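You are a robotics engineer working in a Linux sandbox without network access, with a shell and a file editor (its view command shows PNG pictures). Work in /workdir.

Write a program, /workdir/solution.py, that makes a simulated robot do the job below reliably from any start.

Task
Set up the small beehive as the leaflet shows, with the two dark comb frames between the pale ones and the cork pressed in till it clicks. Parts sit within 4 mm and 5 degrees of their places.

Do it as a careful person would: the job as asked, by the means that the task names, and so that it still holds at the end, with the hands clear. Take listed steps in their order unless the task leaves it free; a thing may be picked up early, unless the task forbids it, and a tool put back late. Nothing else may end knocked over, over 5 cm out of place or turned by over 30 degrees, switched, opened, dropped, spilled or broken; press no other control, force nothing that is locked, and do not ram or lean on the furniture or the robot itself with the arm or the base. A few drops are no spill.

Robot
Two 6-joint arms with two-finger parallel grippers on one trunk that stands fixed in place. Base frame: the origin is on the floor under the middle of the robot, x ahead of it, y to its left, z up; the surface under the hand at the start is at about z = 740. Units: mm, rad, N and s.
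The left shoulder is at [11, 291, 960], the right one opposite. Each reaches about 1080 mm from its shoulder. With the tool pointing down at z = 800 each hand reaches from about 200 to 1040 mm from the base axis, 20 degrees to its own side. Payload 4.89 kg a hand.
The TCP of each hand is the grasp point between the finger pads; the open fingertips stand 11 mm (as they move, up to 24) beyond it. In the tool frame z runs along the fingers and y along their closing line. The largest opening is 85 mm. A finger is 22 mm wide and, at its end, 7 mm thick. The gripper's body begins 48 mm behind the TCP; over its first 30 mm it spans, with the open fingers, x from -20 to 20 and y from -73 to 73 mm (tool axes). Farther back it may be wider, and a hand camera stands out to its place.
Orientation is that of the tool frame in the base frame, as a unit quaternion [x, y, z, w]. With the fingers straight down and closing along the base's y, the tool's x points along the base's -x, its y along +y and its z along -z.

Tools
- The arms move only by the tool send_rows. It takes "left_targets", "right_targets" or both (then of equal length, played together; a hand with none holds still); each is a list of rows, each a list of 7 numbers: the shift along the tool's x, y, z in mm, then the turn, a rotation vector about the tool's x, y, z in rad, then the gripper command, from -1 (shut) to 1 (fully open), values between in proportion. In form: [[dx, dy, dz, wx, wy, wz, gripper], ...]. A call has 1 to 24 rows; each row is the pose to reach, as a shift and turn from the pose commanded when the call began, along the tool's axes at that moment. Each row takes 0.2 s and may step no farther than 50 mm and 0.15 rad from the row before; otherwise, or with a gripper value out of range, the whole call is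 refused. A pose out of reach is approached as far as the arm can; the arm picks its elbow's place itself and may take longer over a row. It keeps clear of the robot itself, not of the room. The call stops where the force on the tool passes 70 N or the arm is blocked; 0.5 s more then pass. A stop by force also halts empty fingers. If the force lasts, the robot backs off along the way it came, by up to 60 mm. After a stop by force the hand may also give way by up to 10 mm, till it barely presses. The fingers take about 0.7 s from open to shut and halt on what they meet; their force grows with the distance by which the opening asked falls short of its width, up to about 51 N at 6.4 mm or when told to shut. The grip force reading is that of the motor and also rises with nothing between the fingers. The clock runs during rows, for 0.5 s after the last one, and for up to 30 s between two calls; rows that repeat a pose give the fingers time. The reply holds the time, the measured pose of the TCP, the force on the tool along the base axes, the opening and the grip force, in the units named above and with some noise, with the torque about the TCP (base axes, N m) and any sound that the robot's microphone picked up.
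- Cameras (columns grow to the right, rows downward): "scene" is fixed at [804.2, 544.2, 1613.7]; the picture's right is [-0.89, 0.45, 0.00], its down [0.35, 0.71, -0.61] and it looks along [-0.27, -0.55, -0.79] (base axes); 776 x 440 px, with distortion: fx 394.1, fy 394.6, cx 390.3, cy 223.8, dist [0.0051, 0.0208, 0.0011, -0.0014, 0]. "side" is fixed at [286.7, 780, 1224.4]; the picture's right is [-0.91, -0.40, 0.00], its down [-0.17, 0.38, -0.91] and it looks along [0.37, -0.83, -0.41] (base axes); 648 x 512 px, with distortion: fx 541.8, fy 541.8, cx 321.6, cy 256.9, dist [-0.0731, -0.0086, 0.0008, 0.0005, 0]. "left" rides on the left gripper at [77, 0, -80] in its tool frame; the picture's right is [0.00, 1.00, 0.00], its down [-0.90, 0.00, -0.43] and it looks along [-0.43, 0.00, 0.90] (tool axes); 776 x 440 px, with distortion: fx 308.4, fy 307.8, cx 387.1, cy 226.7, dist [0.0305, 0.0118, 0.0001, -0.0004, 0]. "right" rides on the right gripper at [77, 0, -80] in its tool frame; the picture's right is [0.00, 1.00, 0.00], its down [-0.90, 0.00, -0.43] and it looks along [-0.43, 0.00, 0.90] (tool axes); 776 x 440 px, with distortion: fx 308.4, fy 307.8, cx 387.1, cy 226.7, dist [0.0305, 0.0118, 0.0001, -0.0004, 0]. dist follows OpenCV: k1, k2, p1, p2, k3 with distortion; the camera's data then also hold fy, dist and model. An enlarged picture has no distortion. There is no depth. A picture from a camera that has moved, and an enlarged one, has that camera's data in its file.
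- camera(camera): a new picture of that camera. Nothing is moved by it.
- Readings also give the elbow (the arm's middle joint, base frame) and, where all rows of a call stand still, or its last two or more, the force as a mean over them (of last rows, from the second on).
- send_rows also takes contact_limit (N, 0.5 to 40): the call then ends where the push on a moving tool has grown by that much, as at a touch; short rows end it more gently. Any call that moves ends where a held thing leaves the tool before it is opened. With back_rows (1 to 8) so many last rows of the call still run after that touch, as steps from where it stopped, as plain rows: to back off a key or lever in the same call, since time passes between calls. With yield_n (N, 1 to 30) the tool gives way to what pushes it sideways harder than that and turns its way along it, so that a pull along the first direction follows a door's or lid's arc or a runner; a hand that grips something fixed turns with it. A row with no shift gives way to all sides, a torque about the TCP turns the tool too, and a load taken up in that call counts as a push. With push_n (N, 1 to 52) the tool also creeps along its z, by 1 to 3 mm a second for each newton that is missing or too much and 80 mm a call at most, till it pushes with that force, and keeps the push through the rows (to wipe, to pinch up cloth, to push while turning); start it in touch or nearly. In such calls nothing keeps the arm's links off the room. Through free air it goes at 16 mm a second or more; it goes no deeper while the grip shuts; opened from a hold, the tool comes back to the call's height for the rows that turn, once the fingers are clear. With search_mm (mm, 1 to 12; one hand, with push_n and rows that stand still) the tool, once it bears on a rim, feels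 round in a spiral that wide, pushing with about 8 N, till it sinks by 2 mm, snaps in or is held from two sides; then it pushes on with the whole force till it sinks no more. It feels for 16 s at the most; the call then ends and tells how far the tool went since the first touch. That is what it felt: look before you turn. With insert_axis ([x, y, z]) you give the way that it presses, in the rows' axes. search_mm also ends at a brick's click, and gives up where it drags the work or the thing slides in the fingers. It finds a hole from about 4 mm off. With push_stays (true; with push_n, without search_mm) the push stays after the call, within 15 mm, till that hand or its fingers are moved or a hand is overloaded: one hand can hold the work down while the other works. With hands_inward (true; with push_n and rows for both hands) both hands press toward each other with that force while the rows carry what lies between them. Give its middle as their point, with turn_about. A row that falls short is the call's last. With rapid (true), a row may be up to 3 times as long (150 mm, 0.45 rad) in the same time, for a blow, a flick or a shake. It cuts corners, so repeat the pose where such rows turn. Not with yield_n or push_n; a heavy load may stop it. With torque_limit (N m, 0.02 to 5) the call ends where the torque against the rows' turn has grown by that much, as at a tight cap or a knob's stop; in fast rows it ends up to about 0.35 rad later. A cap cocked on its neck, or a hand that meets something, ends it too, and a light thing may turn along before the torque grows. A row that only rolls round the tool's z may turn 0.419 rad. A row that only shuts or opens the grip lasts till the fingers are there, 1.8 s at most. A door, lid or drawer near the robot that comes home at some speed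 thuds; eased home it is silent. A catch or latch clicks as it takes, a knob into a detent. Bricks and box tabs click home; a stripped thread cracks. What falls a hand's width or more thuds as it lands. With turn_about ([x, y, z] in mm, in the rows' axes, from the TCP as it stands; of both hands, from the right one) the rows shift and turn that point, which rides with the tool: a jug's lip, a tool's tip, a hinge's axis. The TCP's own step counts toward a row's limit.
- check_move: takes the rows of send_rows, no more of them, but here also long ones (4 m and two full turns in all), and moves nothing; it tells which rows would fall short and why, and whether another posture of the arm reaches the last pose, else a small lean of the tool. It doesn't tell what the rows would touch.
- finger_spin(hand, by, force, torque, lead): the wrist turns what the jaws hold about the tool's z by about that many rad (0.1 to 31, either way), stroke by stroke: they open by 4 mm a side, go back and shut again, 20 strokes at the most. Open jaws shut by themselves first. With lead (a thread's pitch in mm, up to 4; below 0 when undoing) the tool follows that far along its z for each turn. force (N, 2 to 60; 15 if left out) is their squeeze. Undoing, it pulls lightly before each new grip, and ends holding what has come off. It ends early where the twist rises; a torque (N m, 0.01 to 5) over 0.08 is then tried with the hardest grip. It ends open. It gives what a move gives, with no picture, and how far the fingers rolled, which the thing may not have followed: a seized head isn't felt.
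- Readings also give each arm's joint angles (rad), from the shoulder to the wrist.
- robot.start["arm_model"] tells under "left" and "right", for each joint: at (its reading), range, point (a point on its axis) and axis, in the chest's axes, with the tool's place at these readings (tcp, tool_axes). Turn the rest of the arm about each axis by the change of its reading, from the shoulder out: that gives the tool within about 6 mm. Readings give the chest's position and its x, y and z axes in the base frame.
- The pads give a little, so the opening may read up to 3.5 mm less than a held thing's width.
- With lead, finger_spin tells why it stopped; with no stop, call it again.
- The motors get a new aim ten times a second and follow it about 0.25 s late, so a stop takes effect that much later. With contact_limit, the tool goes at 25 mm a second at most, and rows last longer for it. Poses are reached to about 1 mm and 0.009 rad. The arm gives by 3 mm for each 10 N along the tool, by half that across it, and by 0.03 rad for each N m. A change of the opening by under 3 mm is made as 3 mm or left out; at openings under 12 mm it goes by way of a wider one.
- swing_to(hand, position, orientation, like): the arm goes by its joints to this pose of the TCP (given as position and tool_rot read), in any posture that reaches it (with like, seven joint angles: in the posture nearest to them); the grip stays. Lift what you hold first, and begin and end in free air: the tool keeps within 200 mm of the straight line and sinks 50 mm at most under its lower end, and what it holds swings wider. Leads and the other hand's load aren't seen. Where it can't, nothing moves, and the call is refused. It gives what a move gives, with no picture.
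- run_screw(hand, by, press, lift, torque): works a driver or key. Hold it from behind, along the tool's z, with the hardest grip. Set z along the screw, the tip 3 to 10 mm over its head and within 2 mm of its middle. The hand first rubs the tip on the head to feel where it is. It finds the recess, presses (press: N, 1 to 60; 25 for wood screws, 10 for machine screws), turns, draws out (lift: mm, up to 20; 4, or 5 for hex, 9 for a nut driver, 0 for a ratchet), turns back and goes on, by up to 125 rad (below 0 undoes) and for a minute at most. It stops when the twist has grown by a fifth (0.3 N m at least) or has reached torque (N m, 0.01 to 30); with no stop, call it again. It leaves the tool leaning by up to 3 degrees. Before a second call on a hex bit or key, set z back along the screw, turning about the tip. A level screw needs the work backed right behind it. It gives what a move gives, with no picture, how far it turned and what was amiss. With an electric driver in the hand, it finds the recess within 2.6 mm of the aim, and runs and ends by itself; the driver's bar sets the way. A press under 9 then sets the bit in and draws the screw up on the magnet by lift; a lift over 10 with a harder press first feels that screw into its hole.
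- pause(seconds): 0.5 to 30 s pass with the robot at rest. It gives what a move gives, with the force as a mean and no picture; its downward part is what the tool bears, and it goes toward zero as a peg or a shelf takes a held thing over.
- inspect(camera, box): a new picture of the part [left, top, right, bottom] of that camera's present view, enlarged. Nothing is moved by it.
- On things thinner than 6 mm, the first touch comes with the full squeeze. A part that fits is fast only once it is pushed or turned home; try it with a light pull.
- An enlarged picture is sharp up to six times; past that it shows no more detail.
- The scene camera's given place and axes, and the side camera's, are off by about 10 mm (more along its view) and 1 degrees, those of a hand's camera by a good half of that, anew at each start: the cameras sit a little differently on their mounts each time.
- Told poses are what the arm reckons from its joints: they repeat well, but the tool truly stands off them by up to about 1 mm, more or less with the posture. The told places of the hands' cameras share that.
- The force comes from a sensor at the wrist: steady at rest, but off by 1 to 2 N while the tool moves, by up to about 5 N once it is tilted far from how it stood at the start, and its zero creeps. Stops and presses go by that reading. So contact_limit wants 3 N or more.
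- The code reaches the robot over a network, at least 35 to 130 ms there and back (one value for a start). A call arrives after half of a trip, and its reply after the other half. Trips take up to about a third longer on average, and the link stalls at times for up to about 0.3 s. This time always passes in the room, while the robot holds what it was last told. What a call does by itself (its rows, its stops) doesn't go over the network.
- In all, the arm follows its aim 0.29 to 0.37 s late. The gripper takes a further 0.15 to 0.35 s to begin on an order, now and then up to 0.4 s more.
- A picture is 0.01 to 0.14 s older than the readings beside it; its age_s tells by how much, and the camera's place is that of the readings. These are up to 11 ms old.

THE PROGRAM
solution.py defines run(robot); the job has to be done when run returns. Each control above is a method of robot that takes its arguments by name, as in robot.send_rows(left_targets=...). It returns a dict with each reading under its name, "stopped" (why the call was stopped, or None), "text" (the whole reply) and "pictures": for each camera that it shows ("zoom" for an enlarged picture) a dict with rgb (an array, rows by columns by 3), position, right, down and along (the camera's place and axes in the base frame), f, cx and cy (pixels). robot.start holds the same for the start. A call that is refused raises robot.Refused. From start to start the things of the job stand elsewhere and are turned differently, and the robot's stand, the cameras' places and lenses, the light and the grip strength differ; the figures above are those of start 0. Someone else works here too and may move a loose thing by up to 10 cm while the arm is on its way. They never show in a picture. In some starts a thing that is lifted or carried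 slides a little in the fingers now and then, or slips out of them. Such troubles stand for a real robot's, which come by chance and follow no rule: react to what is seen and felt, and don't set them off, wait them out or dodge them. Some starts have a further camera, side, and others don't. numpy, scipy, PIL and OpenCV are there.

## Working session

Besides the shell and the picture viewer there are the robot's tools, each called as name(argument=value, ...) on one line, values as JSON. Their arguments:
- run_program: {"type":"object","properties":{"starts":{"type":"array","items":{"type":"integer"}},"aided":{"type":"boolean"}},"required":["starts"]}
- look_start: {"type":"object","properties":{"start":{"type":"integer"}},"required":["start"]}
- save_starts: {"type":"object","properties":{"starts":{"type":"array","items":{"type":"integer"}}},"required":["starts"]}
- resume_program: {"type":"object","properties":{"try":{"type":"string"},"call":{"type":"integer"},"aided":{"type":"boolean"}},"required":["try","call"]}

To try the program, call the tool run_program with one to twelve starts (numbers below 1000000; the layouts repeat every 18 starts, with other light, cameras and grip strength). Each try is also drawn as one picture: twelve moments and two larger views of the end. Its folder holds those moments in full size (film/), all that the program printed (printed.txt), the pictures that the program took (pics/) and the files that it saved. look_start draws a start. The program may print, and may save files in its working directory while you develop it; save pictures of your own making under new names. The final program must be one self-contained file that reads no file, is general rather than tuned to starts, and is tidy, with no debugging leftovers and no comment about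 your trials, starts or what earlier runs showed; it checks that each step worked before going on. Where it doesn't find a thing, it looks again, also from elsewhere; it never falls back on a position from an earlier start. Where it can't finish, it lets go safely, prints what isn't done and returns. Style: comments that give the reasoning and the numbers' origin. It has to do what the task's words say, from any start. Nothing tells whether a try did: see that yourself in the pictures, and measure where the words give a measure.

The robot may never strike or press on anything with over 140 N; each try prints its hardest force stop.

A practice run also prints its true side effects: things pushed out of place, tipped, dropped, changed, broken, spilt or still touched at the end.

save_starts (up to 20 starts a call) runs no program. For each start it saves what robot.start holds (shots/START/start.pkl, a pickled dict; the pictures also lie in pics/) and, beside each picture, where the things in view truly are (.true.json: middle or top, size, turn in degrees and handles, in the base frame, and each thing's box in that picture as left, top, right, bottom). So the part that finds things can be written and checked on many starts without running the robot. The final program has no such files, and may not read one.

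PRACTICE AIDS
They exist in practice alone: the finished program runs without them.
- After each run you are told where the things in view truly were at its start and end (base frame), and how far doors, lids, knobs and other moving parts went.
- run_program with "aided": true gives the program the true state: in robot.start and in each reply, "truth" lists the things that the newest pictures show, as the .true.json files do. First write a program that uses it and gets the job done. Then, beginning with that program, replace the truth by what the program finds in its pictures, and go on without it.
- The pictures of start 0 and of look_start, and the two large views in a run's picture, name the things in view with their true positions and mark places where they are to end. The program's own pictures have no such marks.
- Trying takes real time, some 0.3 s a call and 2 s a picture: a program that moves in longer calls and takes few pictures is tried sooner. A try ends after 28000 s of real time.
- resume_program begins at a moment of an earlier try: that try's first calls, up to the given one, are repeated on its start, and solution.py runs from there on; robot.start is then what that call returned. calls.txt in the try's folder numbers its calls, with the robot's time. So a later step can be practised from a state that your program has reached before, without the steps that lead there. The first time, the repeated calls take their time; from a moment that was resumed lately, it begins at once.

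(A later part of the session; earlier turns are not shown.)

```bash
cd /workdir && cat src/55_parts.py; sed -n 1,330p src/60_task.py
```

```text
# ---------------------------------------------------------------------------
# The parts: how each is gripped, and where it goes.
# ---------------------------------------------------------------------------

X, Y, Z = np.eye(3)


class Grip:
    """A way to hold a part where it is `width` wide: the tool's pose in the part's frame. The
    fingers come with `room` mm on each side; `drawback` counts against it when one is chosen."""

    def __init__(self, pose, width, room, drawback):
        self.pose, self.width, self.opening, self.drawback = pose, width, width + 2 * room, drawback


def pinches(spots, width, way, across, depths=(0,), swings=(0,), cants=(0,), rooms=(9,), drawback=0):
    """The grips that come along `way` and close along `across`, with the camera on either side.

    They are swung about the closing line and canted against it (degrees), and the fingertips
    end one of `depths` beyond one of `spots`. In each list, the first is liked best.
    """
    attitude, grips = np.eye(4), []
    attitude[:3, :3] = np.array([np.cross(across, way), across, way]).T
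    for spot, depth, swing, cant, room, roll in product(spots, depths, swings, cants, rooms, (0, np.pi)):
        pose = (shift(*spot) @ attitude @ turn(y=swing * DEG) @ turn(x=cant * DEG) @ turn(z=roll)
                @ shift(z=depth - fingertips(width)))
        amiss = norm(np.subtract(spot, spots[0])) / 4 + depths[0] - depth + 2 * abs(cant) + rooms[0] - room
        grips.append(Grip(pose, width, room, drawback + amiss / 40))
    return grips


def presses(spots, widths, across):
    """The fingertips standing on either of two opposite faces of a part, as far apart as may be."""
    way, grips = np.subtract(*spots) / norm(np.subtract(*spots)), []
    for (spot, side), width in product(zip(spots, (-1, 1)), widths):
        grips += pinches([spot], width, side * way, across, (-2, -6), both_ways(20), rooms=(0,),
                         drawback=(widths[0] - width) / 50)
    return grips


def both_ways(*values):
    return [0] + [side * value for value in values for side in (1, -1)]


def all_round(step):
    """Closing lines across a round part."""
    return [np.array([np.cos(a), np.sin(a), 0]) for a in np.arange(0, 180, step) * DEG]


class Part(Thing):
    """A thing to be built in, at one of its `seats` (box frame), which are alike but for a turn.

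    It is put in with one of `grips`, or with one of `odd_grips` if it has fallen or stands in
    a corner. `first_grips` only serve to pick it up and pass it to the other hand. With
    `drags`, the fingertips stand on it, to draw it over the table.
    It is lined up at each of `checks`, heights above the seat that lie a few mm over an edge on
    which it could catch, and is carried to `entry` (box axes) from the first of them.
    The fingertips go no lower than `finger_floor` (box frame).
    """

    def __init__(self, name, model, rests, seat, checks, grips, odd_grips, first_grips=(),
                 drags=(), turns=2, entry=(0, 0, 30), finger_floor=0.0):
        super().__init__(name, model, rests)
        self.grips, self.odd_grips, self.first_grips = grips, odd_grips, first_grips
        self.drags, self.checks, self.finger_floor = drags, checks, finger_floor
        self.entry = shift(*entry) @ shift(z=checks[0])
        self.seats = [seat @ turn(z=2 * np.pi * k / turns) for k in range(turns)]
        self.seat, self.home, self.done = None, None, False

    def admits(self, grip):
        """Whether the open hand keeps clear of the part itself."""
        hand, points = whole_hand(round(grip.opening)), hand_points(round(grip.opening))
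        return min(self.model.distance(place(grip.pose, points)).min(),
                   hand.distance(place(inv(grip.pose), self.surface)).min()) > 1


def frame_part(name, model, notch_x):
    # The grip is 18 mm deep, as a part may slide in it; deeper, the fingers get too thick for
    # the 14 mm between two frames. Only 7 mm lie between the first notch's frame and the liner:
    # that frame is let go when the fingertips are 1 mm over the liner, and sinks the last bit.
    by_bar = pinches([(0, 0, 74)], 22, -Z, X)
    askew = pinches([(0, y, 86) for y in both_ways(20)], 22, -Z, X, (10, 4), both_ways(20), rooms=(9, 2))
    # Lying flat, it offers only the ends of its bar; on edge, whichever side is up.
    first = []
    for side, face in product((-1, 1), repeat=2):
        first += pinches([(0, side * y, 86) for y in (72, 76)], 12, face * X, Z, (7, 2),
                         both_ways(20, 40), both_ways(10), (9, 3))
    for side in (-1, 1):
        first += pinches([(0, side * 60, 86)], 22, -side * Y, X, (8,), both_ways(30, 50), rooms=(9, 3))
        first += pinches([(0, side * 52, z) for z in (40, 10)], 21, -side * Y, X, (10,),
                         both_ways(25, 50), rooms=(9, 3))
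    first += pinches([(0, y, 7) for y in both_ways(35)], 21, Z, X, (10,), both_ways(35, 55), rooms=(9, 3))
    seat_z = NOTCH_Z - 80
    return Part(name, model, spins(shift(z=RACK_HANG_Z), 180, 10), shift(notch_x, 0, seat_z),
                (RIM_Z - seat_z + 8, RIM_Z - NOTCH_Z + 3), by_bar, askew, first,
                presses([(11, 0, 86), (-11, 0, 86)], (85, 60), Y),
                finger_floor=LEDGE_Z + 1 if notch_x == NOTCH_X[0] else 0)


def feeder_part():
    # Lying on its side, its bar is reached through the mouth by a leaning hand; the less that
    # leans, the less of the 22 mm fingers gets in. They keep 2 mm from the walls, 38 mm apart.
    slanting = []
    for swing, side in product((25, 33, 41, 49, 57, 65), (-1, 1)):
        sin, cos = np.sin(swing * DEG), np.cos(swing * DEG)
        up = 19 - 13 / cos
        slanting += pinches([(side * up, 0, 100)], 12, -Z, Y, [(16.5 + up - 11 * cos) / sin],
                            [side * swing], rooms=(9, 3), drawback=swing / 60)
    outside = pinches([(0, 0, 10)], 42, Z, X, (12,), both_ways(35, 55))
    for side in (-1, 1):
        outside += pinches([(0, side * 53, z) for z in (50, 20)], 43, -side * Y, X, (12,),
                           both_ways(25, 50), rooms=(9, 3))
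    return Part('feeder', FEEDER, spins(through=180), shift(BAY_X, 0, FLOOR_Z),
                (RIM_Z - FLOOR_Z + 10, LEDGE_Z - FLOOR_Z + 3),
                pinches([(0, 0, 76)], 12, -Z, Y), slanting, outside,
                presses([(22, 0, 50), (-22, 0, 50)], (85, 60), Y))


def gate_part():
    # The hand leans away from the wall. Its camera sees the guides only from the knob's side.
    by_knob = pinches([(0, -17, 69)], 22, -Z, X, swings=(12,))
    by_knob[0].drawback = 1
    knob_up = pinches([(0, -19, 78)], 22, -Z, X, (7, 4), (30, 45, 60, 90), rooms=(9, 3))
    # It mostly lies on its knob, 74.5 degrees from upright. Then only its back can be got at, and
    # that has to go against the box: one hand picks it up by the edges, the other takes the knob.
    first = pinches([(0, -2, z) for z in (38, 30, 46)], 40, -Z, X, (9, 6, 2.5),
                    np.arange(-48.5, -310, -13), both_ways(3, 8), (9, 3))
    for side in (-1, 1):
        first += pinches([(side * 10, -2, 35)], 4, -side * X, Y, (6,), both_ways(25, 50), rooms=(9, 4))
    return Part('gate', GATE, spins(shift(y=42, z=3.5) @ turn(x=74.5 * DEG)),
                shift(GUIDES_X, WALL_Y - 0.3, FLOOR_Z), (GUIDES_TOP_Z - FLOOR_Z + 4,),
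                by_knob, knob_up, first, presses([(0, 0, 36), (0, -4, 36)], (30,), Z),
                turns=1, entry=(0, -20, 15))


def board_part():
    # Gripped along its length, the board lets the camera look past its edge at the rim.
    by_collar = pinches([(0, 0, 9.5)], 44, -Z, X)
    askew = [grip for across in all_round(30)
             for grip in pinches([(0, 0, 17)], 44, -Z, across, (7, 3), both_ways(20), rooms=(9, 3))]
    by_edge = [grip for inward, far in ((X, 94), (-X, 94), (Y, 62), (-Y, 62))
               for grip in pinches([4 * Z - far * inward], 8, inward, Z, (15, 8), both_ways(25, 50))]
    return Part('crown board', BOARD, spins(through=180), shift(z=LEDGE_Z), (RIM_Z - LEDGE_Z + 4,),
                by_collar, askew, by_edge)


def cork_part():
    by_head, askew, first = [], [], []
    for across in all_round(15):
        by_head += pinches([(0, 0, 8)], 34, -Z, across)
        askew += pinches([(0, 0, 19)], 34, -Z, across, (6,), both_ways(20), rooms=(9, 3))
        # On its side or its head, it is passed on: the two pairs of fingers cross on its rim.
        first += pinches([(0, 0, 19)], 34, -Z, across, (6, -2.5), both_ways(55, 70, 90, 125, 145)[1:],
                         rooms=(9, 3))
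        for side in (-1, 1):
            first += pinches([(0, 0, 13)], 26, side * across, Z, (4,), rooms=(9, 3), drawback=0.5)
    return Part('cork', CORK, spins(through=1), shift(z=LEDGE_Z + 12), (16,),
                by_head, askew, first, turns=8, finger_floor=LEDGE_Z + 24 + 1)


def roof_part():
    askew = pinches([(x, 0, 82) for x in both_ways(25)], 18, -Z, Y, (10, 6), both_ways(25, 45))
    return Part('roof', ROOF, spins(through=180), shift(z=108), (RIM_Z - 108 + 6,),
                pinches([(0, 0, 70)], 18, -Z, Y), askew)


def parts():
    """The parts in the leaflet's order."""
    return [frame_part('first pale frame', PALE_FRAME, NOTCH_X[0]),
            frame_part('second pale frame', PALE_FRAME, NOTCH_X[3]),
            frame_part('first dark frame', DARK_FRAME, NOTCH_X[1]),
            frame_part('second dark frame', DARK_FRAME, NOTCH_X[2]),
            feeder_part(), gate_part(), board_part(), cork_part(), roof_part()]


# ---------------------------------------------------------------------------
# The job.
# ---------------------------------------------------------------------------

# How freely a held part may sit, along the tool's axes: the pads fix its y and two of its
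# turns, but it may slide along them and swing about the closing line.
IN_HAND = np.array([8, 0.7, 8, 0.006, 0.15, 0.01])
# The two arms and their cameras agree on a part's place to about 2 mm and a degree.
PASSED_ON = np.array([3, 3, 3, 0.02, 0.02, 0.02])
# A part is first looked at from this far back, where the fingers don't hide it.
STAND_OFF = 110.0
# The hands meet this high, in the middle, and this far in from the table's near edge.
MEETING_Z, MEETING_IN = 1000.0, 170.0
# Where a part catches, it is tried again so far aside (box axes); the play is 1 mm.
NUDGES = ((0, 0), (0, 0), (0, 1), (0, -1), (1, 0), (-1, 0))
# Where a part hides the box, it is first held so far aside and up (box axes) for a look.
GLANCES = [(0, 0, 0)] + [(far * np.cos(a), far * np.sin(a), 20) for far in (50, 110, 190)
                         for a in np.arange(8) * np.pi / 4]
# Things are known to about 1 mm and the arm is true to 1 mm, so this clearance is scant.
TIGHT = 3.0
ATTEMPTS = 8
# Leaning farther, the hand's body meets the table before its fingers reach a part on it.
MOST_LEAN = 68 * DEG
# Where room for a part is looked for, from where it is.
AROUND = [(0, 0)] + [(far * np.cos(a), far * np.sin(a)) for far in (30, 50, 80, 120, 170, 230, 300, 380)
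                     for a in np.arange(16) * np.pi / 8]
# Under the fingertips a part turns only while it slides: by 30 degrees in 40 mm at the most.
HAUL_STEP = np.array([40, 40, 30 * DEG])
ALONG_X = (-np.pi / 2, np.pi / 2)  # the yaws at which the fingers close along a spot's x


def best_of(options, trouble='there is no way'):
    """The option, given as (score, ...), with the highest score."""
    score, *best = max(options, key=lambda option: option[0], default=[-np.inf])
    if score == -np.inf:
        raise Setback(trouble)
    return best


@contextmanager
def supposed(thing, pose):
    """Plan for a while as if a thing were at another pose."""
    real, thing.pose = thing.pose, pose
    try:
        yield
    finally:
        thing.pose = real


def meetings(spot, giver, first, second):
    """Poses of a part at which the two hands on it form a V, each on its own side."""
    a, b = -first.pose[:3, 2], -second.pose[:3, 2]
    if abs(a @ b) > 0.9:
        return []
    up, across = (a + b) / norm(a + b), giver.sign * (a - b) / norm(a - b)
    attitude = np.eye(4)
    attitude[:3, :3] = np.cross(across, up), across, up
    return [spot @ turn(z=yaw * DEG) @ turn(x=tilt * DEG) @ attitude @ shift(*-second.pose[:3, 3])
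            for yaw, tilt in product(both_ways(30), both_ways(15))]


class Job(Scene):
    def __init__(self, robot):
        super().__init__(robot)
        self.parts = parts()
        self.things += self.parts
        self.pale, self.dark, self.frames = self.parts[:2], self.parts[2:4], self.parts[:4]
        self.feeder, self.gate, self.board, self.cork, self.roof = self.parts[4:]

    # Taking stock

    def survey(self):
        """Calibrate both cameras, and find all things."""
        views = []
        for arm in self.arms:
            own = []
            for view in self.look_around([arm]):
                own.append(view)
                self.table = table_top(views + own)
                # Before the calibration the table may seem 8 mm and half a degree off.
                fit = self.search(self.box, view, freedom=np.array([50, 50, 8, 0.01, 0.01, 0.5]))
                if fit and len(own) > 1:
                    self.box.pose = fit.pose
                    own += self.calibrate(arm, view)
                    break
            else:
                raise Setback(f'the {arm.side} hand does not find the box')
            for view in own:
                view.pose = view.told @ arm.mount
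            views += own
        self.table = table_top(views)
        # The large and plain things come first, as they may hide or mimic the others.
        wanted = (self.roof, self.feeder, self.leaflet, self.rack, self.board, self.gate,
                  self.stand, self.cork)
        for batch in chain([views], ([view] for view in self.look_around(self.arms))):
            for thing in wanted:
                if thing.pose is None:
                    self.find_rack(batch) if thing is self.rack else self.locate(thing, batch)
                # The gate is so light and lopsided that it may lie anyhow.
                if thing is self.gate and thing.pose is None and batch is views:
                    self.locate_anyhow(thing, views)
            if all(thing.pose is not None for thing in wanted):
                return
        if self.rack.pose is None:
            raise Setback('the frames are not to be found')

    def find_rack(self, views):
        """The frames are hard to tell from the rack's wood but from straight above. A dark one
        shows where to look."""
        for find in self.finds(self.dark[0], views)[:3]:
            spot = levelled(find.pose) @ shift(z=RACK_HANG_Z + DARK_FRAME.high[2])
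            for _, view in islice(self.hover(spot, ALONG_X), 2):
                if self.read_rack(view, find.pose):
                    return

    def read_rack(self, view, dark_guess):
        """Find the four slots in a row, about a dark frame, that hold two frames of each kind."""
        dark = max((Fit([view], DARK_FRAME, dark_guess, STANDING, reach=r) for r in (6, 10, 24)),
                   key=lambda fit: fit.quality)
        slots = {k: dark.pose @ shift(RACK_PITCH * k) for k in range(-3, 4)}
        quality = {(k, model): Fit([view], model, slots[k], NEARBY / 2, reach=4).quality
                   for k, model in product(slots, (PALE_FRAME, DARK_FRAME))}
        worst, row = max((min(quality[k, frame.model] for k, frame in zip(row, self.frames)), row)
                         for first in range(-3, 1) for row in permutations(range(first, first + 4)))
        if dark.quality < GOOD_FIT or worst < 0.55:
            return False
        for k, frame in zip(row, self.frames):
            frame.pose = slots[k]
        self.rack.pose = levelled(dark.pose @ shift(RACK_PITCH * np.mean(row)))
        return True

    def see_box(self, view, reaches=(6, 10, 24)):
        """Measure the box anew, as far as it is in sight."""
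        seen = self.refit(self.box, view, reaches=reaches)
        if not seen and view.shows(BOX, self.box.pose, self.others(self.box))[1].sum() > 30:
            self.box.astray = bool(reaches)
            raise Setback('the box is not where it was')
        self.follow_box()

    def follow_box(self):
        for part in self.parts:
            if part.done:
                part.pose = self.box.pose @ part.seat

    def box_sight(self, arm, part, pose, grip):
        """How well the camera would see the box past a part that is held at `pose`, from 0 to 1.
        It takes edges both along and across the box to place it; 12 points of each are ample."""
        others = [(t.model, pose if t is part else t.pose) for t in self.things
                  if t is part or (t.pose is not None and t is not self.box)]
        index, outline, _ = arm.foresee(pose @ grip.pose, grip.width).shows(BOX, self.box.pose, others)
        return min(1, abs(BOX.tangents[index[outline], :2]).sum(0).min() / 12)

    # Planning

    def takings(self, part, arm, grips):
        """The ways for an arm to pick a part up where it lies, as (score, grip); the plain grips
        and the upright hands come first."""
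        leans = [np.arccos(np.clip(-part.pose[2, :3] @ grip.pose[:3, 2], -1, 1)) for grip in grips]
        for lean, grip in sorted(zip(leans, grips), key=lambda way: way[0] / 3 + way[1].drawback):
            pick = part.pose @ grip.pose
            # The arm is true to about 1 mm, so the fingertips stay 2 mm over the table.
            if (lean < MOST_LEAN and place(pick, hand_points(grip.width))[:, 2].min() > TABLE_Z + 2
                    and part.admits(grip)):
                poses = [pick @ shift(z=-back) for back in (0, 20, 50, STAND_OFF)]
                poses += [shift(z=up) @ pick for up in (40, part.model.high[2] + 50)]
                score = self.rate(arm, poses, grip.opening, [part]) - lean / 3 - grip.drawback
                if score > -np.inf:
                    yield score, grip

    def least_height(self, part, tool, opening):
        """How high a tool has to stay over this pose, for the fingers to keep off their floor."""
        return part.finger_floor - place(inv(self.box.pose) @ tool, hand_points(round(opening)))[:, 2].min()

    def putting(self, part, arm, grip):
        """The seat that suits this arm and grip best, as (score, seat)."""
        options = []
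        for seat in part.seats:
            put, above = self.box.pose @ seat @ grip.pose, self.box.pose @ part.entry @ seat
            # The usual grips are known to fit, though with next to no room.
            put = shift(z=max(0, self.least_height(part, put, grip.width) + 1)) @ put
            score = min(self.rate(arm, [put], None if grip in part.grips else grip.width + 4, [part]),
                        self.rate(arm, [above @ grip.pose], grip.width, [part]))
            if score > -np.inf:
                options.append((score + self.box_sight(arm, part, above, grip) / 2, seat))
        return max(options, key=lambda option: option[0], default=(-np.inf, None))

    def passings(self, part, giver, first):
        """The ways to pass a part on, as (score, the other hand's grip, the part's pose)."""
        options, taker = [], giver.partner
        spot = shift(np.clip(self.table.corners[:, 0].min() + MEETING_IN, 500, 660), 0, MEETING_Z)
        for second in part.grips:
            fingers = place(inv(first.pose) @ second.pose, hand_points(round(second.opening)))
            clear = whole_hand(round(first.width + 7)).distance(fingers).min()
            if clear > 5:
                score = self.putting(part, taker, second)[0] - second.drawback + min(clear / 15, 1)
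                for pose in meetings(spot, giver, first, second):
                    giving, taking = ([pose @ grip.pose @ shift(z=-back) for back in (0, STAND_OFF)]
                                      for grip in (first, second))
                    options.append((score + self.rate(giver, giving, first.width, [part])
                                    + self.rate(taker, taking, second.opening, [part]), second, pose))
        return options

    def ways(self, part, arm, grips):
        """The pickings from which a part can get to its seat, as (score, arm, grip)."""
        for score, grip in self.takings(part, arm, grips):
            onward = self.passings(part, arm, grip) if grips is part.first_grips else [
                self.putting(part, arm, grip)]
            score += max((way[0] for way in onward), default=-np.inf)
            if score > -np.inf:
                yield score, arm, grip

    def plan(self, part):
        """The arm and the grip to pick a part up with, that suit the whole way best, if any do."""
        for grips in (part.grips, part.odd_grips, part.first_grips):
            options = [way for arm in self.arms for way in islice(self.ways(part, arm, grips), 20)]
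            if options:
                return max(options, key=lambda option: option[0])[1:]
        return None

    def room(self, part, plan):
        """The clearance round the hand as it picks a part up."""
        if plan is None:
            return 0
        arm, grip = plan
        return self.clearance(arm, part.pose @ grip.pose, grip.opening, [part, arm.partner])

    def leeway(self, part, pose):
        """How far a part at this pose keeps from all other things. Its middle has to lie 60 mm
        farther than that from the table's edge."""
        points, middle = place(pose, part.surface), place(pose, part.model.middle)
        least = -self.table.distance(middle) - 60
        for model, at in self.others(part):
            local = place(inv(at), points)
            if ((local > model.low - 40) & (local < model.high + 40)).all(1).any():
                least = min(least, model.distance(local).min())
            corners = place(inv(pose) @ at, model.corners)
            if norm(corners - part.model.middle, axis=1).min() < part.model.radius + 40:
                least = min(least, part.model.distance(corners).min())
        return least

    def free_places(self, part, attitudes, margin):
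        """Poses at which a part lies on the table this far from all else, the nearest first."""
        start = part.middle[:2]
        for aside, attitude in product(AROUND, attitudes):
            middle = place(attitude, part.model.middle)
            lowest = place(attitude, part.model.corners)[:, 2].min()
            pose = shift(*(start + aside - middle[:2]), TABLE_Z - lowest) @ attitude
            if self.leeway(part, pose) > margin:
                yield pose

    def settings(self, part, arm, grip, attitude, margin):
        """The free places at which an arm can set a part down with this grip, the nearest first."""
        attitudes = [turn(z=yaw * DEG) @ attitude for yaw in [*both_ways(30, 60, 90, 120, 150), 180]]
        for pose in self.free_places(part, attitudes, margin):
            with supposed(part, pose):
                reachable = any(self.takings(part, arm, [grip]))
            if reachable:
                yield pose

    def clearing(self, part, blocker):
        """For a part that hems another in: (arm, grip, a pose at which it no longer does)."""
        with supposed(blocker, None):
            plan = self.plan(part)
            if self.room(part, plan) < TIGHT:
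                return None
        hand = place(part.pose @ plan[1].pose, hand_points(round(plan[1].opening)))
        taking = self.plan(blocker)
        if taking and taking[1] in blocker.grips:
            for pose in self.settings(blocker, *taking, blocker.pose, 10):
                if blocker.model.distance(place(inv(pose), hand)).min() > 20:
                    return *taking, pose
        return None

    def stagings(self, part):
        """For a part that can be picked up but not put in with that grip, the ways to set it down
        for a better one, in its usual rest or else as it lies: (the room then, arm, grip, pose)."""
        takings = [(score, arm, grip) for arm in self.arms for score, grip in islice(
            self.takings(part, arm, [*part.grips, *part.odd_grips, *part.first_grips]), 20)]
        for _, arm, grip in sorted(takings, key=lambda taking: -taking[0])[:3]:
            for attitude in (part.rests[0], part.pose):
                if (attitude @ grip.pose)[2, 2] < -np.cos(MOST_LEAN):
                    for pose in islice(self.settings(part, arm, grip, attitude, 20), 0, 700, 7):
                        with supposed(part, pose):
                            room = self.room(part, self.plan(part))
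                        if room > 2 * TIGHT:
                            yield room, arm, grip, pose

    def within_reach(self, part):
        """Whether some grip gets at a part, with room to spare."""
        return any(self.room(part, (arm, grip)) > 2 * TIGHT for arm in self.arms
                   for _, grip in self.takings(part, arm, [*part.odd_grips, *part.first_grips]))

    def pressings(self, part, start, end):
        """The ways to draw a part from one pose to another, as (score, arm, press)."""
        for arm in self.arms:
            with supposed(part, start):
                presses = list(self.takings(part, arm, part.drags))
            for score, press in presses:
                score += self.rate(arm, [end @ press.pose], press.opening, [part])
                if score > -np.inf:
                    yield score, arm, press

    def hauling(self, part):
        """The fewest steps that draw a part within reach of a grip, as its poses after each."""
        def pose_at(node):
            x, y, yaw = node * HAUL_STEP
            return about_middle(part.model, part.pose, shift(x, y) @ turn(z=yaw))

        paths, reached = [[np.zeros(3)]], {(0, 0, 0)}
        for path in islice(paths, 400):
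            start = pose_at(path[-1])
            # It may lie against something to begin with.
            margin = min(2 * TIGHT, self.leeway(part, start)) - 0.5
            for step in np.array(list(product((0, -1, 1), repeat=3)))[3:]:
                node = path[-1] + step
                key, end = (*node[:2], node[2] % 12), pose_at(node)
                if (key not in reached and all(self.leeway(part, pose_at(path[-1] + step * share)) > margin
                                               for share in (1, 0.5, 0.25))
                        and any(self.pressings(part, start, end))):
                    reached.add(key)
                    paths.append(path + [node])
                    with supposed(part, end):
                        arrived = self.within_reach(part)
                    if arrived:
                        return [pose_at(node) for node in paths[-1][1:]]
        return []

    # Fetching

    def approach(self, arm, part, grip):
```

```bash
cd /workdir && sed -n 330,700p src/60_task.py
```

```text
    def approach(self, arm, part, grip):
        """Bring the hand to a part, with a look from afar and one from close by."""
        alone = not arm.partner.held
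        arm.opening, part.astray = grip.opening, alone
        for back in (STAND_OFF, 35):
            pose = part.pose @ grip.pose @ shift(z=-back)
            self.go(arm, pose, alone) if back == STAND_OFF else arm.sidle(pose)
            if not alone:
                # In the other hand it can't be far off, even if it doesn't show against the light.
                self.refit(part, arm.look(), PASSED_ON, reaches=(6, 10))
            elif not self.refit(part, arm.look()):
                raise Setback(f'the {part.name} is not where it was')
        arm.sidle(part.pose @ grip.pose @ shift(z=-28))

    def close_in(self, arm, part, grip):
        self.approach(arm, part, grip)
        if arm.feel(part.pose @ grip.pose, careful=0, limit=6):
            raise Setback(f'the fingers met something beside the {part.name}')
        arm.take(part, grip.width)
        arm.used, part.astray, part.fallen = grip, False, False
        part.model = part.fallen_model if grip in part.first_grips else part.usual_model

    def lift(self, arm, pose):
        """The pose straight above at which the hand and its part have come free of all things."""
        poses = [shift(z=z) @ pose for z in range(50, 200, 15)]
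        poses = [pose for pose in poses if Posture(arm, pose).spare > 0] or poses[:1]
        return next((p for p in poses if self.clearance(arm, p, arm.width) > 25), poses[-1])

    def haul(self, part):
        """Draw a part that lies flat, where no grip gets at it, to a better place."""
        if not any(self.pressings(part, part.pose, part.pose)) or self.within_reach(part):
            return
        for goal in self.hauling(part):
            arm, press = best_of(self.pressings(part, part.pose, goal), f'the {part.name} is stuck')
            self.approach(arm, part, press)
            if not arm.feel(part.pose @ press.pose @ shift(z=8), careful=12, limit=4):
                raise Setback(f'the fingers do not meet the {part.name}')
            under = inv(arm.pose) @ part.pose
            line = Line(arm, arm.pose, goal @ inv(under))
            # With 5 N the pads take it along, and would slip before it could harm anything.
            arm.send([line.at(share) for share in np.linspace(-0.2, 1.1, 20).clip(0, 1)], push_n=5)
            arm.send([arm.aim] * 4, push_n=1)
            part.pose, part.fallen = goal, False
            arm.back_off(STAND_OFF)
            if not self.refit(part, arm.look()):
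                raise Setback(f'the {part.name} did not follow the fingers')
            part.astray = False

    def make_room(self, part):
        """Shift a part that stands in the way, and is still to be built in anyway."""
        for blocker in (self.roof, self.board, self.feeder):
            if (not blocker.done and blocker is not part and blocker.pose is not None
                    and norm(blocker.middle - part.middle) < blocker.model.radius + 150):
                clearing = self.clearing(part, blocker)
                if clearing:
                    self.shift_part(blocker, *clearing)
                    return

    def restage(self, part):
        """Set a part down anew, if the grips that get at it are no good for putting it in."""
        stagings = [] if self.plan(part) else list(islice(self.stagings(part), 5))
        if stagings:
            self.shift_part(part, *best_of(stagings))

    def shift_part(self, part, arm, grip, pose):
        self.take_up(part, arm, grip)
        part.home = pose
        self.put_back(arm)

    def fetch(self, part):
        plan = self.plan(part)
        for remedy in (self.haul, self.make_room, self.restage):
            if self.room(part, plan) < TIGHT:
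                remedy(part)
                plan = self.plan(part)
        if plan is None:
            part.astray = True
            raise Setback(f'no arm can take the {part.name} as it lies')
        self.take_up(part, *plan)
        return plan[0]

    def take_up(self, part, arm, grip):
        if not part.fallen:
            part.home = part.pose
        self.close_in(arm, part, grip)
        taken = arm.grasp
        arm.move(self.lift(arm, arm.pose))
        if grip in part.first_grips:
            self.see_held(arm, arm.look())  # it may be too near the camera; the other hand looks too
            return
        self.check_held(arm, arm.look())
        # A grip that has lost half its depth might not last the way.
        if (arm.grasp @ inv(taken))[2, 3] > 9 and grip in part.grips and part.home is not None:
            self.put_back(arm)
            raise Setback(f'the {part.name} slid in the fingers')

    def free_spot(self, arm):
        """The nearest pose at which the hand, pointing down, has its part on free table."""
        tool = upright(0, 0, 0, lean_and_yaw(arm.pose)[1])
        for pose in self.free_places(arm.held, [tool @ arm.grasp], 30):
            if self.rate(arm, [pose @ inv(arm.grasp)], arm.width + 8, [arm.held]) > -np.inf:
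                return pose @ inv(arm.grasp)
        raise Setback(f'there is no room for the {arm.held.name}')

    def put_back(self, arm):
        """Set the held part down where it came from; failing that, on the table, where it may tip."""
        part = arm.held
        goal, part.home = None if part.home is None else part.home @ inv(arm.grasp), None
        anywhere = goal is None or self.rate(arm, [goal], arm.width + 4, [part]) == -np.inf
        goal = self.free_spot(arm) if anywhere else goal
        self.go(arm, self.lift(arm, goal))
        arm.feel(shift(z=-4) @ goal, careful=12)
        if gap(arm.pose, goal)[0] > 5 and not anywhere:
            raise Setback(f'the {part.name} cannot be set down there')
        part.astray = anywhere
        arm.release()
        self.get_clear(arm)

    def hand_over(self, giver):
        part, taker = giver.held, giver.partner
        first = Grip(inv(giver.grasp), giver.used.width, 0, 0)
        grip, pose = best_of(self.passings(part, giver, first), f'the {part.name} cannot be passed on')
        self.go(giver, pose @ inv(giver.grasp))
        if not self.see_held(giver, giver.look()):
            taker.opening = grip.opening
            self.go(taker, part.pose @ grip.pose @ shift(z=-STAND_OFF), alone=False)
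            self.see_held(giver, taker.look())
        self.close_in(taker, part, grip)
        giver.held, part.home = None, None
        giver.grip(giver.used.width + 12)
        giver.back_off(STAND_OFF)
        return taker

    def see_held(self, arm, view):
        """Measure how the part sits in the fingers, where it may have swung round; tells whether
        it was seen."""
        part, freedom = arm.held, IN_HAND.copy()
        if part is self.cork:
            freedom[4] = 0.02  # it is too light to swing
        elif arm.used in part.first_grips:
            freedom[3:] = 0.1  # narrow edges don't settle it
        elif part in self.frames:
            freedom[3:5] = 0.002  # it hangs balanced, and its bar alone hardly shows a swing
        elif part is self.board:
            freedom[5] = 0.1  # its collar is round
        pads = arm.pose @ shift(z=fingertips(arm.width) - 8)
        before = inv(pads) @ part.pose
        seen = self.refit(part, view, freedom, arm.pose, reaches=(6, 10))
        # So near the camera, a slide of 5 mm is already beyond a fit's reach.
        changes = [] if seen and seen.quality > 0.92 else [shift(x=x) for x in both_ways(6, 12, 18)]
        changes += [] if seen else [turn(y=swing * DEG) for swing in range(-90, 91, 10)]
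        fits = [Fit([view], part.model, pads @ change @ before, np.maximum(freedom, IN_HAND), arm.pose,
                    self.others(part)) for change in changes]
        quality, support = (seen.quality, seen.support) if seen else (0, 19)
        # Points that are found speak for a fit; those that are missed, and a long slide, against it.
        options = [(fit.support - 2 * fit.missed - gap(pads, fit.pose @ inv(before))[0] / 2, fit.pose)
                   for fit in fits if fit.quality > max(0.6, quality + 0.06) and fit.support > support]
        if options:
            part.pose, = best_of(options)
        arm.grasp = inv(arm.pose) @ part.pose
        return bool(seen or options)

    def check_held(self, arm, view):
        if not self.see_held(arm, view):
            arm.held.astray, arm.held.home = True, None
            raise Setback(f'the {arm.held.name} does not sit in the fingers as it did')

    # Building in

    def goal(self, arm, height, nudge=(0, 0)):
        """The tool's pose that holds its part this high over the seat."""
        return self.box.pose @ shift(*nudge, height) @ arm.held.seat @ inv(arm.grasp)

    def height(self, part):
        return (inv(self.box.pose @ part.seat) @ part.pose)[2, 3]

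    def bring(self, arm):
        """Carry the part to the box, and make sure that this stands where it did."""
        part = arm.held
        part.seat, = best_of([self.putting(part, arm, arm.used)], f'the {part.name} cannot be put in')
        options = []
        for glance in GLANCES:
            aside = self.box.pose @ shift(*glance) @ part.entry @ part.seat
            pose = aside @ inv(arm.grasp)
            options.append((self.rate(arm, [pose], arm.width) - norm(glance) / 200
                            + 3 * self.box_sight(arm, part, aside, arm.used), pose))
        self.go(arm, *best_of(options, f'the {arm.side} arm does not reach the box'))
        view = arm.look()
        self.check_held(arm, view)
        self.see_box(view)
        self.go(arm, self.box.pose @ part.entry @ part.seat @ inv(arm.grasp))

    def line_up(self, arm, height, nudge):
        """Hold the part over its seat; part and box are measured in the same picture, so
        the errors of the camera's and the arm's place drop out."""
        for _ in range(3):
            arm.sidle(self.goal(arm, height, nudge))
            view = arm.look()
            self.check_held(arm, view)
            self.see_box(view, ())
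            off, askew = gap(arm.held.pose, self.goal(arm, height, nudge) @ arm.grasp)
            if off < 2 and askew < 1 * DEG:
                return

    def lower(self, arm, check, below):
        """Take the part from one height down to the next, or, if that is 0, onto its seat."""
        part = arm.held
        for nudge in NUDGES:
            self.line_up(arm, check, nudge)
            # It is aimed 4 mm under the seat, so that the touch tells when it is there.
            lowest = max(below or -4, self.least_height(part, self.goal(arm, 0), arm.width))
            touched = arm.feel(self.goal(arm, lowest, nudge), careful=12)
            if part is self.cork and self.height(part) > 10:
                # It bears on the collar, whose hole leaves it less play than the arm's steps.
                arm.send([arm.aim] * 3, push_n=10, search_mm=3)
            # A frame's height is known to 4 mm only; within 9 mm it is well into its notches.
            if not touched or self.height(part) < max(lowest + 2.5, 9 if part in self.frames else 2.5):
                return
        raise Setback(f'the {part.name} catches {self.height(part):.0f} mm above its seat')

    def press_cork(self, arm):
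        """Press on the cork with shut fingers, harder step by step, until it clicks."""
        arm.back_off(25)
        arm.grip(0)
        arm.feel(arm.pose @ shift(z=18))
        # Such fits take up to 45 N; 52 N is the most that a call may ask.
        for force in (15, 28, 40, 52, 52):
            self.cork.done = 'snap' in arm.heard or 'click' in arm.heard
            if self.cork.done:
                break
            arm.send([arm.aim] * 6, push_n=force)
        # The arm gives under the push, and has to unbend before it moves on.
        arm.send([arm.aim] * 8, push_n=1)

    def put_in(self, arm):
        part = arm.held
        self.bring(arm)
        arm.heard = ''
        for check, below in zip(part.checks, (*part.checks[1:], 0)):
            self.lower(arm, check, below)
        arm.release()
        part.astray = True
        if part is self.cork:
            self.press_cork(arm)
        arm.back_off(STAND_OFF)
        self.check_seated(arm, part)
        if not part.done:
            raise Setback(f'the {part.name} is not home')

    def check_seated(self, arm, part):
        """See whether a part is home. Two pictures, 80 mm apart, tell its height as well."""
        views = [arm.look()]
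        sides = [arm.pose @ shift(y=side) for side in (-80, 80)]
        self.go(arm, max(sides, key=lambda pose: self.rate(arm, [pose], arm.width)))
        views.append(arm.look())
        for view in views:
            self.see_box(view, [6])
        seat, freedom = self.box.pose @ part.seat, NEARBY * [2, 2, 2, 1, 1, 1]
        fit = Fit(views, part.usual_model, seat, freedom, None, self.others(part), 4)
        # The task allows 4 mm; a part that has caught on an edge is 8 mm off or more.
        # The cork looks home before it is, so only its click counts.
        if part is not self.cork and fit.quality > 0.45 and fit.support > 20:
            points = np.vstack([edges.points for edges in fit.edges])
            offsets = norm(place(fit.pose, points) - place(seat, points), axis=1)
            part.done = np.percentile(offsets, 90) < 4
            print('   SEATED', part.name, round(fit.quality, 2), fit.support, round(np.percentile(offsets, 90), 1))
        if part.done:
            part.model, part.astray, part.fallen = part.usual_model, False, False
            self.follow_box()

    # Setbacks

    def get_clear(self, arm):
        """Draw an empty hand back, and lift the hand and what it holds over all things."""
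        if not arm.held:
            arm.grip(arm.width + 4)
            if self.clearance(arm, arm.pose, arm.width) < 30:
                arm.back_off(STAND_OFF)
        points = place(arm.pose, hand_points(round(arm.width)))
        if arm.held:
            points = np.vstack([points, place(arm.held.pose, arm.held.surface)])
        lift = TABLE_Z + RIM_Z + 30 - points[:, 2].min()
        if lift > 0:
            arm.toward(shift(z=lift) @ arm.pose)

    def find_again(self, thing):
        """Look for a thing that was moved or has fallen: near its last place, then all over."""
        last, views = thing.pose, []
        near = [] if last is None else self.circle(shift(*thing.middle[:2], TABLE_Z + RIM_Z))
        thing.pose = None
        try:
            for count, view in enumerate(chain(near, self.look_around(self.arms)), 1):
                views = views[-5:] + [view]
                if thing is self.box:
                    found = self.locate(thing, [view])
                else:
                    guesses = [pose for pose in (last, thing.home) if pose is not None]
                    found = count % 3 == 0 and self.locate_anyhow(thing, views, guesses)
                if found:
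                    thing.astray = False
                    return
            raise Setback(f'the {thing.name} is not to be found')
        finally:
            thing.pose = last if thing.pose is None else thing.pose

    def recover(self, part):
        """Get the hands clear, and find out how things stand now."""
        for arm in sorted(self.arms, key=lambda arm: arm.held is not None):
            self.get_clear(arm)
        holder = self.holder()
        # Taking a part anew also clears up any doubt as to how it sits in the fingers.
        if holder and (part.home is not None or part.astray or self.box.astray or holder.held is not part):
            self.put_back(holder)
        if self.box.astray:
            for built_in in self.parts:
                built_in.pose = None if built_in.done else built_in.pose
            self.find_again(self.box)
            self.follow_box()
        # What slips out just over its seat may well have dropped into it; what doesn't go in
        # may be blocked by another part.
        if part.seat is not None and norm((part.pose - self.box.pose @ part.seat)[:2, 3]) < 30:
            spot = levelled(self.box.pose @ part.seat) @ shift(z=RIM_Z - 50)
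            for arm, _ in islice(self.hover(spot, ALONG_X), 1):
                self.check_seated(arm, part)
        for thing in self.missing():
            if thing.astray or (thing is part and part.pose is None):
                self.find_again(thing)

    def holder(self):
        return next((arm for arm in self.arms if arm.held), None)

    def missing(self):
        return [part for part in self.parts if not part.done]

    def build_in(self, part, again):
        if again or part.pose is None or part.astray or self.holder():
            self.recover(part)
        if not part.done:
            arm = self.holder() or self.fetch(part)
            self.put_in(self.hand_over(arm) if arm.used in part.first_grips else arm)

    def leave(self):
        """Put down what is still held, and take both hands away."""
        for arm in sorted(self.arms, key=lambda arm: arm.held is not None):
            self.get_clear(arm)
            if arm.held:
                self.put_back(arm)
        for arm in self.arms:
            self.park(arm)


def persist(step):
    """Try a step, which is told whether this is a renewed try; tells whether it worked at last."""
    for attempt in range(ATTEMPTS):
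        try:
            step(attempt > 0)
            return True
        except Setback as trouble:
            print(f'Setback: {trouble}.')
    return False


def run(robot):
    job = Job(robot)
    if persist(lambda again: job.survey()):
        for part in job.parts:
            if not persist(lambda again: job.build_in(part, again)):
                break
    persist(lambda again: job.leave())
    names = ', '.join(part.name for part in job.missing())
    print(f'Not built in: {names}.' if names else 'The hive is set up.')
```

```bash
cd /workdir && cat dev/hooks.py | head -60; cat dev/ed.py; cat dev/sum.sh; python3 -m pyflakes --version 2>&1 | head -1; awk 'length > 100 {print FILENAME": "FNR": "length}' src/*.py | wc -l;  awk 'length > 104 {print FILENAME": "FNR": "length": "$0}' src/*.py
```

```text
# ===== DEV HOOKS =====
import time as _t, pickle as _p, os as _os, base64 as _b64, zlib as _z
np.set_printoptions(precision=2,suppress=True,linewidth=200)
class DEV: n=0; truth={}; views=[]; t=0; calls=0; job=None; quiet=False; t0=_t.time()
import builtins as _bi, sys as _sys
_LOG=open('log.txt','w') if _os.path.basename(_os.getcwd())!='workdir' else _sys.stdout
def print(*a,**k):
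    _bi.print(*a,**{**k,'file':_LOG}); _LOG.flush()
def _ps(T):
    w=rotvec(T@turn(z=-heading(T)))/DEG
    return f'({T[0,3]:.1f},{T[1,3]:.1f},{T[2,3]:.1f} h{heading(T)/DEG:.1f} t{w[0]:.1f},{w[1]:.1f})'
def _flush():
    for v in DEV.views:
        im=v.rgb.copy()
        for f,m in v.fits[-3:] if len(v.fits)<8 else [a for a in v.fits if a[0].quality>GOOD_FIT and a[0].cover>.45]:
            idx,_=m.visible(place(inv(f.pose),v.eye))
            for u in v.project(place(f.pose,m.points[idx])):
                if abs(u).max()<5000: cv2.circle(im,(int(round(u[0])),int(round(u[1]))),0,(255,0,255),-1)
            for e in f.edges:
                if e.view is v:
                    for u,r in zip(e.pixels,e.misfit(f.pose)): cv2.circle(im,(int(round(u[0])),int(round(u[1]))),1,(0,255,0) if abs(r)<1.2 else (255,0,0),-1)
        if len(v.fits)!=v.drawn: cv2.imwrite(f'v{v.n:03d}.jpg',im[...,::-1],[1,88]); v.drawn=len(v.fits)
    for v in DEV.views[:-12]: v.fits=[]; v.rgb=None
    DEV.views=DEV.views[-12:]
_vi=View.__init__
def _vinit(self,picture,mount,table,near=()):
    _vi(self,picture,mount,table,near); self.rgb=picture['rgb']; self.n=DEV.n; DEV.n+=1; self.fits=[]; self.drawn=-1
    _flush(); DEV.views.append(self)
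    J=DEV.job
    _p.dump(dict(pic={k:(cv2.imencode('.png',x)[1] if k=='rgb' else x) for k,x in picture.items()},mount=mount,table=table,
        hands=[(a.side,a.pose,a.width) for a in J.arms],poses={t.name:t.pose for t in J.things},truth=list(DEV.truth.get('now',[])),call=DEV.calls),open(f'v{self.n:03d}.pkl','wb'))
View.__init__=_vinit
_fi=Fit.__init__
def _finit(self,views,model,guess,*a,**k):
    _fi(self,views,model,guess,*a,**k)
    for v in views:
        if v.rgb is not None: v.fits=v.fits[-30:]+[(self,model)]
    if not DEV.quiet:
        name=([n for n,m in globals().items() if m is model]+['FALLEN'])[0]; d=gap(guess,self.pose)
        print(f'     v{views[-1].n} {name} q{self.quality:.2f} n{self.support} c{self.cover:.2f} moved {d[0]:.1f}mm {d[1]/DEG:.1f}deg {_ps(self.pose)}')
Fit.__init__=_finit
def _wrap(cls,name,after=None,quiet=False,show=True):
    if not hasattr(cls,name): return
    f=getattr(cls,name)
    def g(self,*a,**k):
        if show: print(f'[{DEV.calls} t{DEV.t:.0f}] {name}',*[getattr(x,'name',getattr(x,'side',_ps(x) if getattr(x,'shape',0)==(4,4) else f'v{x.n}' if isinstance(x,View) else np.round(x,1) if isinstance(x,(float,int,tuple)) and not isinstance(x,bool) and not(isinstance(x,tuple) and x and not np.isscalar(x[0])) else '')) for x in a])
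        q=DEV.quiet; DEV.quiet=q or quiet
        try: r=f(self,*a,**k)
        finally: DEV.quiet=q
        if after: after(self,r,*a)
        return r
    setattr(cls,name,g)
def _found(self,r,thing,view,*a):
    if r: print(f'     search {thing.name} v{view.n} q{r.quality:.2f} n{r.support} c{r.cover:.2f} {_ps(r.pose)} mid {place(r.pose,thing.model.middle)}')
_wrap(Scene,'search',_found,True,False)
_wrap(Scene,'locate',lambda s,r,t,*a:print('  locate',t.name,r,r and t.middle),show=False)
_wrap(Scene,'calibrate',lambda s,r,arm,*a:print('   mount',arm.mount[:3,3],rotvec(arm.mount)/DEG,'box',_ps(s.box.pose)))
def _held(s,r,arm,*a):
    print('     grasp',arm.grasp[:3,3],'axis tilt',arm.grasp[:2,2]/DEG,'width',arm.width,end='')
def sub(p,a,b):
    p='/workdir/src/'+p if '/' not in p else p
    s=open(p).read(); assert s.count(a)==1,(p,s.count(a),a); open(p,'w').write(s.replace(a,b,1))
def between(p,a,b,new):
    p='/workdir/src/'+p if '/' not in p else p
    s=open(p).read(); assert s.count(a)==1,(p,s.count(a),a); i=s.index(a); j=s.index(b,i+1) if b else len(s); open(p,'w').write(s[:i]+new+s[j:])
#!/bin/bash
for d in /workdir/runs/$(printf %03d $1)_start${2:-*}; do echo "== $(basename $d)"; grep -h "^Setback\|ANYHOW\|FAILED\|Error\|plan .*\(odd\|first',\|None\)\|SEATED" $d/log.txt | grep -v "${3:-zzzz}" | sed 's/np.float64//g; s/array//g' | cut -c1-${W:-170}; done
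python3.13: No module named pyflakes
44
src/20_models.py: 84: 108:     prop = Solid([(x, y, z) for x in (-150, 150) for y, z in ((15, 0), (193, 0), (130, 200))], 'any', False)
src/20_models.py: 128: 107:         links = [(half + 4, tip - 48), (half + 33, tip - 53), (64 + opening / 9, -72), (55, -84), (8, -80)]
src/35_hunt.py: 12: 105: TWISTS = np.array([turn(*twist) for group in 'OI' for twist in Rotation.create_group(group).as_rotvec()])
src/35_hunt.py: 80: 106:         x, y, z = ((inv(view.pose) @ poses)[:, :3] @ np.c_[points, np.ones(len(points))].T).swapaxes(0, 1)
src/35_hunt.py: 90: 107:         return 300 ** 2 * (merit * (eyes @ areas.T - (points * areas).sum(1)).clip(0) / (z * z * z)).sum(1)
src/35_hunt.py: 183: 105:             bisector = np.einsum('pij,pj->pi', turns[:some], self.model.tangents[k]) + self.directions[i]
src/35_hunt.py: 201: 111:             turns, shifts = self.rng.normal(size=(2, keep, 3)) * stride * (self.rng.random((2, keep, 3)) < 0.4)
src/50_scene.py: 106: 106:             fit = max((Fit(near, thing.model, find.pose @ shift(x), STANDING, None, self.others(thing), 6)
src/50_scene.py: 286: 105:         routes = [[end]] + [[raised(arm.pose, *detour), raised(end, *detour), end] for detour in DETOURS]
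src/55_parts.py: 24: 105:     for spot, depth, swing, cant, room, roll in product(spots, depths, swings, cants, rooms, (0, np.pi)):
src/55_parts.py: 27: 107:         amiss = norm(np.subtract(spot, spots[0])) / 4 + depths[0] - depth + 2 * abs(cant) + rooms[0] - room
src/55_parts.py: 82: 105:     askew = pinches([(0, y, 86) for y in both_ways(20)], 22, -Z, X, (10, 4), both_ways(20), rooms=(9, 2))
src/55_parts.py: 92: 106:     first += pinches([(0, y, 7) for y in both_ways(35)], 21, Z, X, (10,), both_ways(35, 55), rooms=(9, 3))
src/60_task.py: 172: 108:         return part.finger_floor - place(inv(self.box.pose) @ tool, hand_points(round(opening)))[:, 2].min()
src/60_task.py: 317: 107:                 if (key not in reached and all(self.leeway(part, pose_at(path[-1] + step * share)) > margin
src/60_task.py: 595: 115:             print('   SEATED', part.name, round(fit.quality, 2), fit.support, round(np.percentile(offsets, 90), 1))
src/60_task.py: 641: 107:         if holder and (part.home is not None or part.astray or self.box.astray or holder.held is not part):
```

```bash
cd /workdir && cp -r src dev/src_bak37 && awk 'length > 100 {print FILENAME":"FNR": "$0}' src/*.py
```

```text
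src/20_models.py:80:     foot = Solid([(x, 153 * t + dy, 265 * t) for x in (-210, 210) for dy in (0, 2) for t in (0, 0.15)],
src/20_models.py:84:     prop = Solid([(x, y, z) for x in (-150, 150) for y, z in ((15, 0), (193, 0), (130, 200))], 'any', False)
src/20_models.py:128:         links = [(half + 4, tip - 48), (half + 33, tip - 53), (64 + opening / 9, -72), (55, -84), (8, -80)]
src/30_vision.py:209:             x = solve(lambda x: np.concatenate([e.misfit(about @ motion(x) @ local) for e in found]),
src/35_hunt.py:12: TWISTS = np.array([turn(*twist) for group in 'OI' for twist in Rotation.create_group(group).as_rotvec()])
src/35_hunt.py:66:         cos, sin = (cv2.GaussianBlur(v.sum(2), (0, 0), 1.5) for v in (dx * dx - dy * dy, 2 * dx * dy))
src/35_hunt.py:80:         x, y, z = ((inv(view.pose) @ poses)[:, :3] @ np.c_[points, np.ones(len(points))].T).swapaxes(0, 1)
src/35_hunt.py:90:         return 300 ** 2 * (merit * (eyes @ areas.T - (points * areas).sum(1)).clip(0) / (z * z * z)).sum(1)
src/35_hunt.py:110:         order = np.flatnonzero(sound)[np.argsort((off ** 2).sum(0)[sound] + spread[sound, 0] / 0.003)]
src/35_hunt.py:111:         found.append(np.c_[points, axes[..., 0]][order[np.unique(ray[order], return_index=True)[1]]])
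src/35_hunt.py:183:             bisector = np.einsum('pij,pj->pi', turns[:some], self.model.tangents[k]) + self.directions[i]
src/35_hunt.py:201:             turns, shifts = self.rng.normal(size=(2, keep, 3)) * stride * (self.rng.random((2, keep, 3)) < 0.4)
src/50_scene.py:34:     return shift(x - inward * (x > 600), y, max(z, height)) @ turn(*slant * lean) @ turn(z=yaw) @ DOWN
src/50_scene.py:106:             fit = max((Fit(near, thing.model, find.pose @ shift(x), STANDING, None, self.others(thing), 6)
src/50_scene.py:166:         """Bring one hand after the other over a spot (a level pose), the handiest first, and look."""
src/50_scene.py:254:         round the hand, if its `opening` is given; beyond that, less winding and reaching is better."""
src/50_scene.py:286:         routes = [[end]] + [[raised(arm.pose, *detour), raised(end, *detour), end] for detour in DETOURS]
src/55_parts.py:16: def pinches(spots, width, way, across, depths=(0,), swings=(0,), cants=(0,), rooms=(9,), drawback=0):
src/55_parts.py:24:     for spot, depth, swing, cant, room, roll in product(spots, depths, swings, cants, rooms, (0, np.pi)):
src/55_parts.py:27:         amiss = norm(np.subtract(spot, spots[0])) / 4 + depths[0] - depth + 2 * abs(cant) + rooms[0] - room
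src/55_parts.py:82:     askew = pinches([(0, y, 86) for y in both_ways(20)], 22, -Z, X, (10, 4), both_ways(20), rooms=(9, 2))
src/55_parts.py:89:         first += pinches([(0, side * 60, 86)], 22, -side * Y, X, (8,), both_ways(30, 50), rooms=(9, 3))
src/55_parts.py:92:     first += pinches([(0, y, 7) for y in both_ways(35)], 21, Z, X, (10,), both_ways(35, 55), rooms=(9, 3))
src/55_parts.py:129:         first += pinches([(side * 10, -2, 35)], 4, -side * X, Y, (6,), both_ways(25, 50), rooms=(9, 4))
src/55_parts.py:142:                for grip in pinches([4 * Z - far * inward], 8, inward, Z, (15, 8), both_ways(25, 50))]
src/55_parts.py:153:         first += pinches([(0, 0, 19)], 34, -Z, across, (6, -2.5), both_ways(55, 70, 90, 125, 145)[1:],
src/60_task.py:25: AROUND = [(0, 0)] + [(far * np.cos(a), far * np.sin(a)) for far in (30, 50, 80, 120, 170, 230, 300, 380)
src/60_task.py:150:         index, outline, _ = arm.foresee(pose @ grip.pose, grip.width).shows(BOX, self.box.pose, others)
src/60_task.py:172:         return part.finger_floor - place(inv(self.box.pose) @ tool, hand_points(round(opening)))[:, 2].min()
src/60_task.py:181:             score = min(self.rate(arm, [put], None if grip in part.grips else grip.width + 4, [part]),
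src/60_task.py:200:                                     + self.rate(taker, taking, second.opening, [part]), second, pose))
src/60_task.py:253:         attitudes = [turn(z=yaw * DEG) @ attitude for yaw in [*both_ways(30, 60, 90, 120, 150), 180]]
src/60_task.py:317:                 if (key not in reached and all(self.leeway(part, pose_at(path[-1] + step * share)) > margin
src/60_task.py:418:             self.see_held(arm, arm.look())  # it may be too near the camera; the other hand looks too
src/60_task.py:435:         """Set the held part down where it came from; failing that, on the table, where it may tip."""
src/60_task.py:451:         grip, pose = best_of(self.passings(part, giver, first), f'the {part.name} cannot be passed on')
src/60_task.py:481:         fits = [Fit([view], part.model, pads @ change @ before, np.maximum(freedom, IN_HAND), arm.pose,
src/60_task.py:484:         # Points that are found speak for a fit; those that are missed, and a long slide, against it.
src/60_task.py:485:         options = [(fit.support - 2 * fit.missed - gap(pads, fit.pose @ inv(before))[0] / 2, fit.pose)
src/60_task.py:486:                    for fit in fits if fit.quality > max(0.6, quality + 0.06) and fit.support > support]
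src/60_task.py:509:         part.seat, = best_of([self.putting(part, arm, arm.used)], f'the {part.name} cannot be put in')
src/60_task.py:546:             if not touched or self.height(part) < max(lowest + 2.5, 9 if part in self.frames else 2.5):
src/60_task.py:595:             print('   SEATED', part.name, round(fit.quality, 2), fit.support, round(np.percentile(offsets, 90), 1))
src/60_task.py:641:         if holder and (part.home is not None or part.astray or self.box.astray or holder.held is not part):
```

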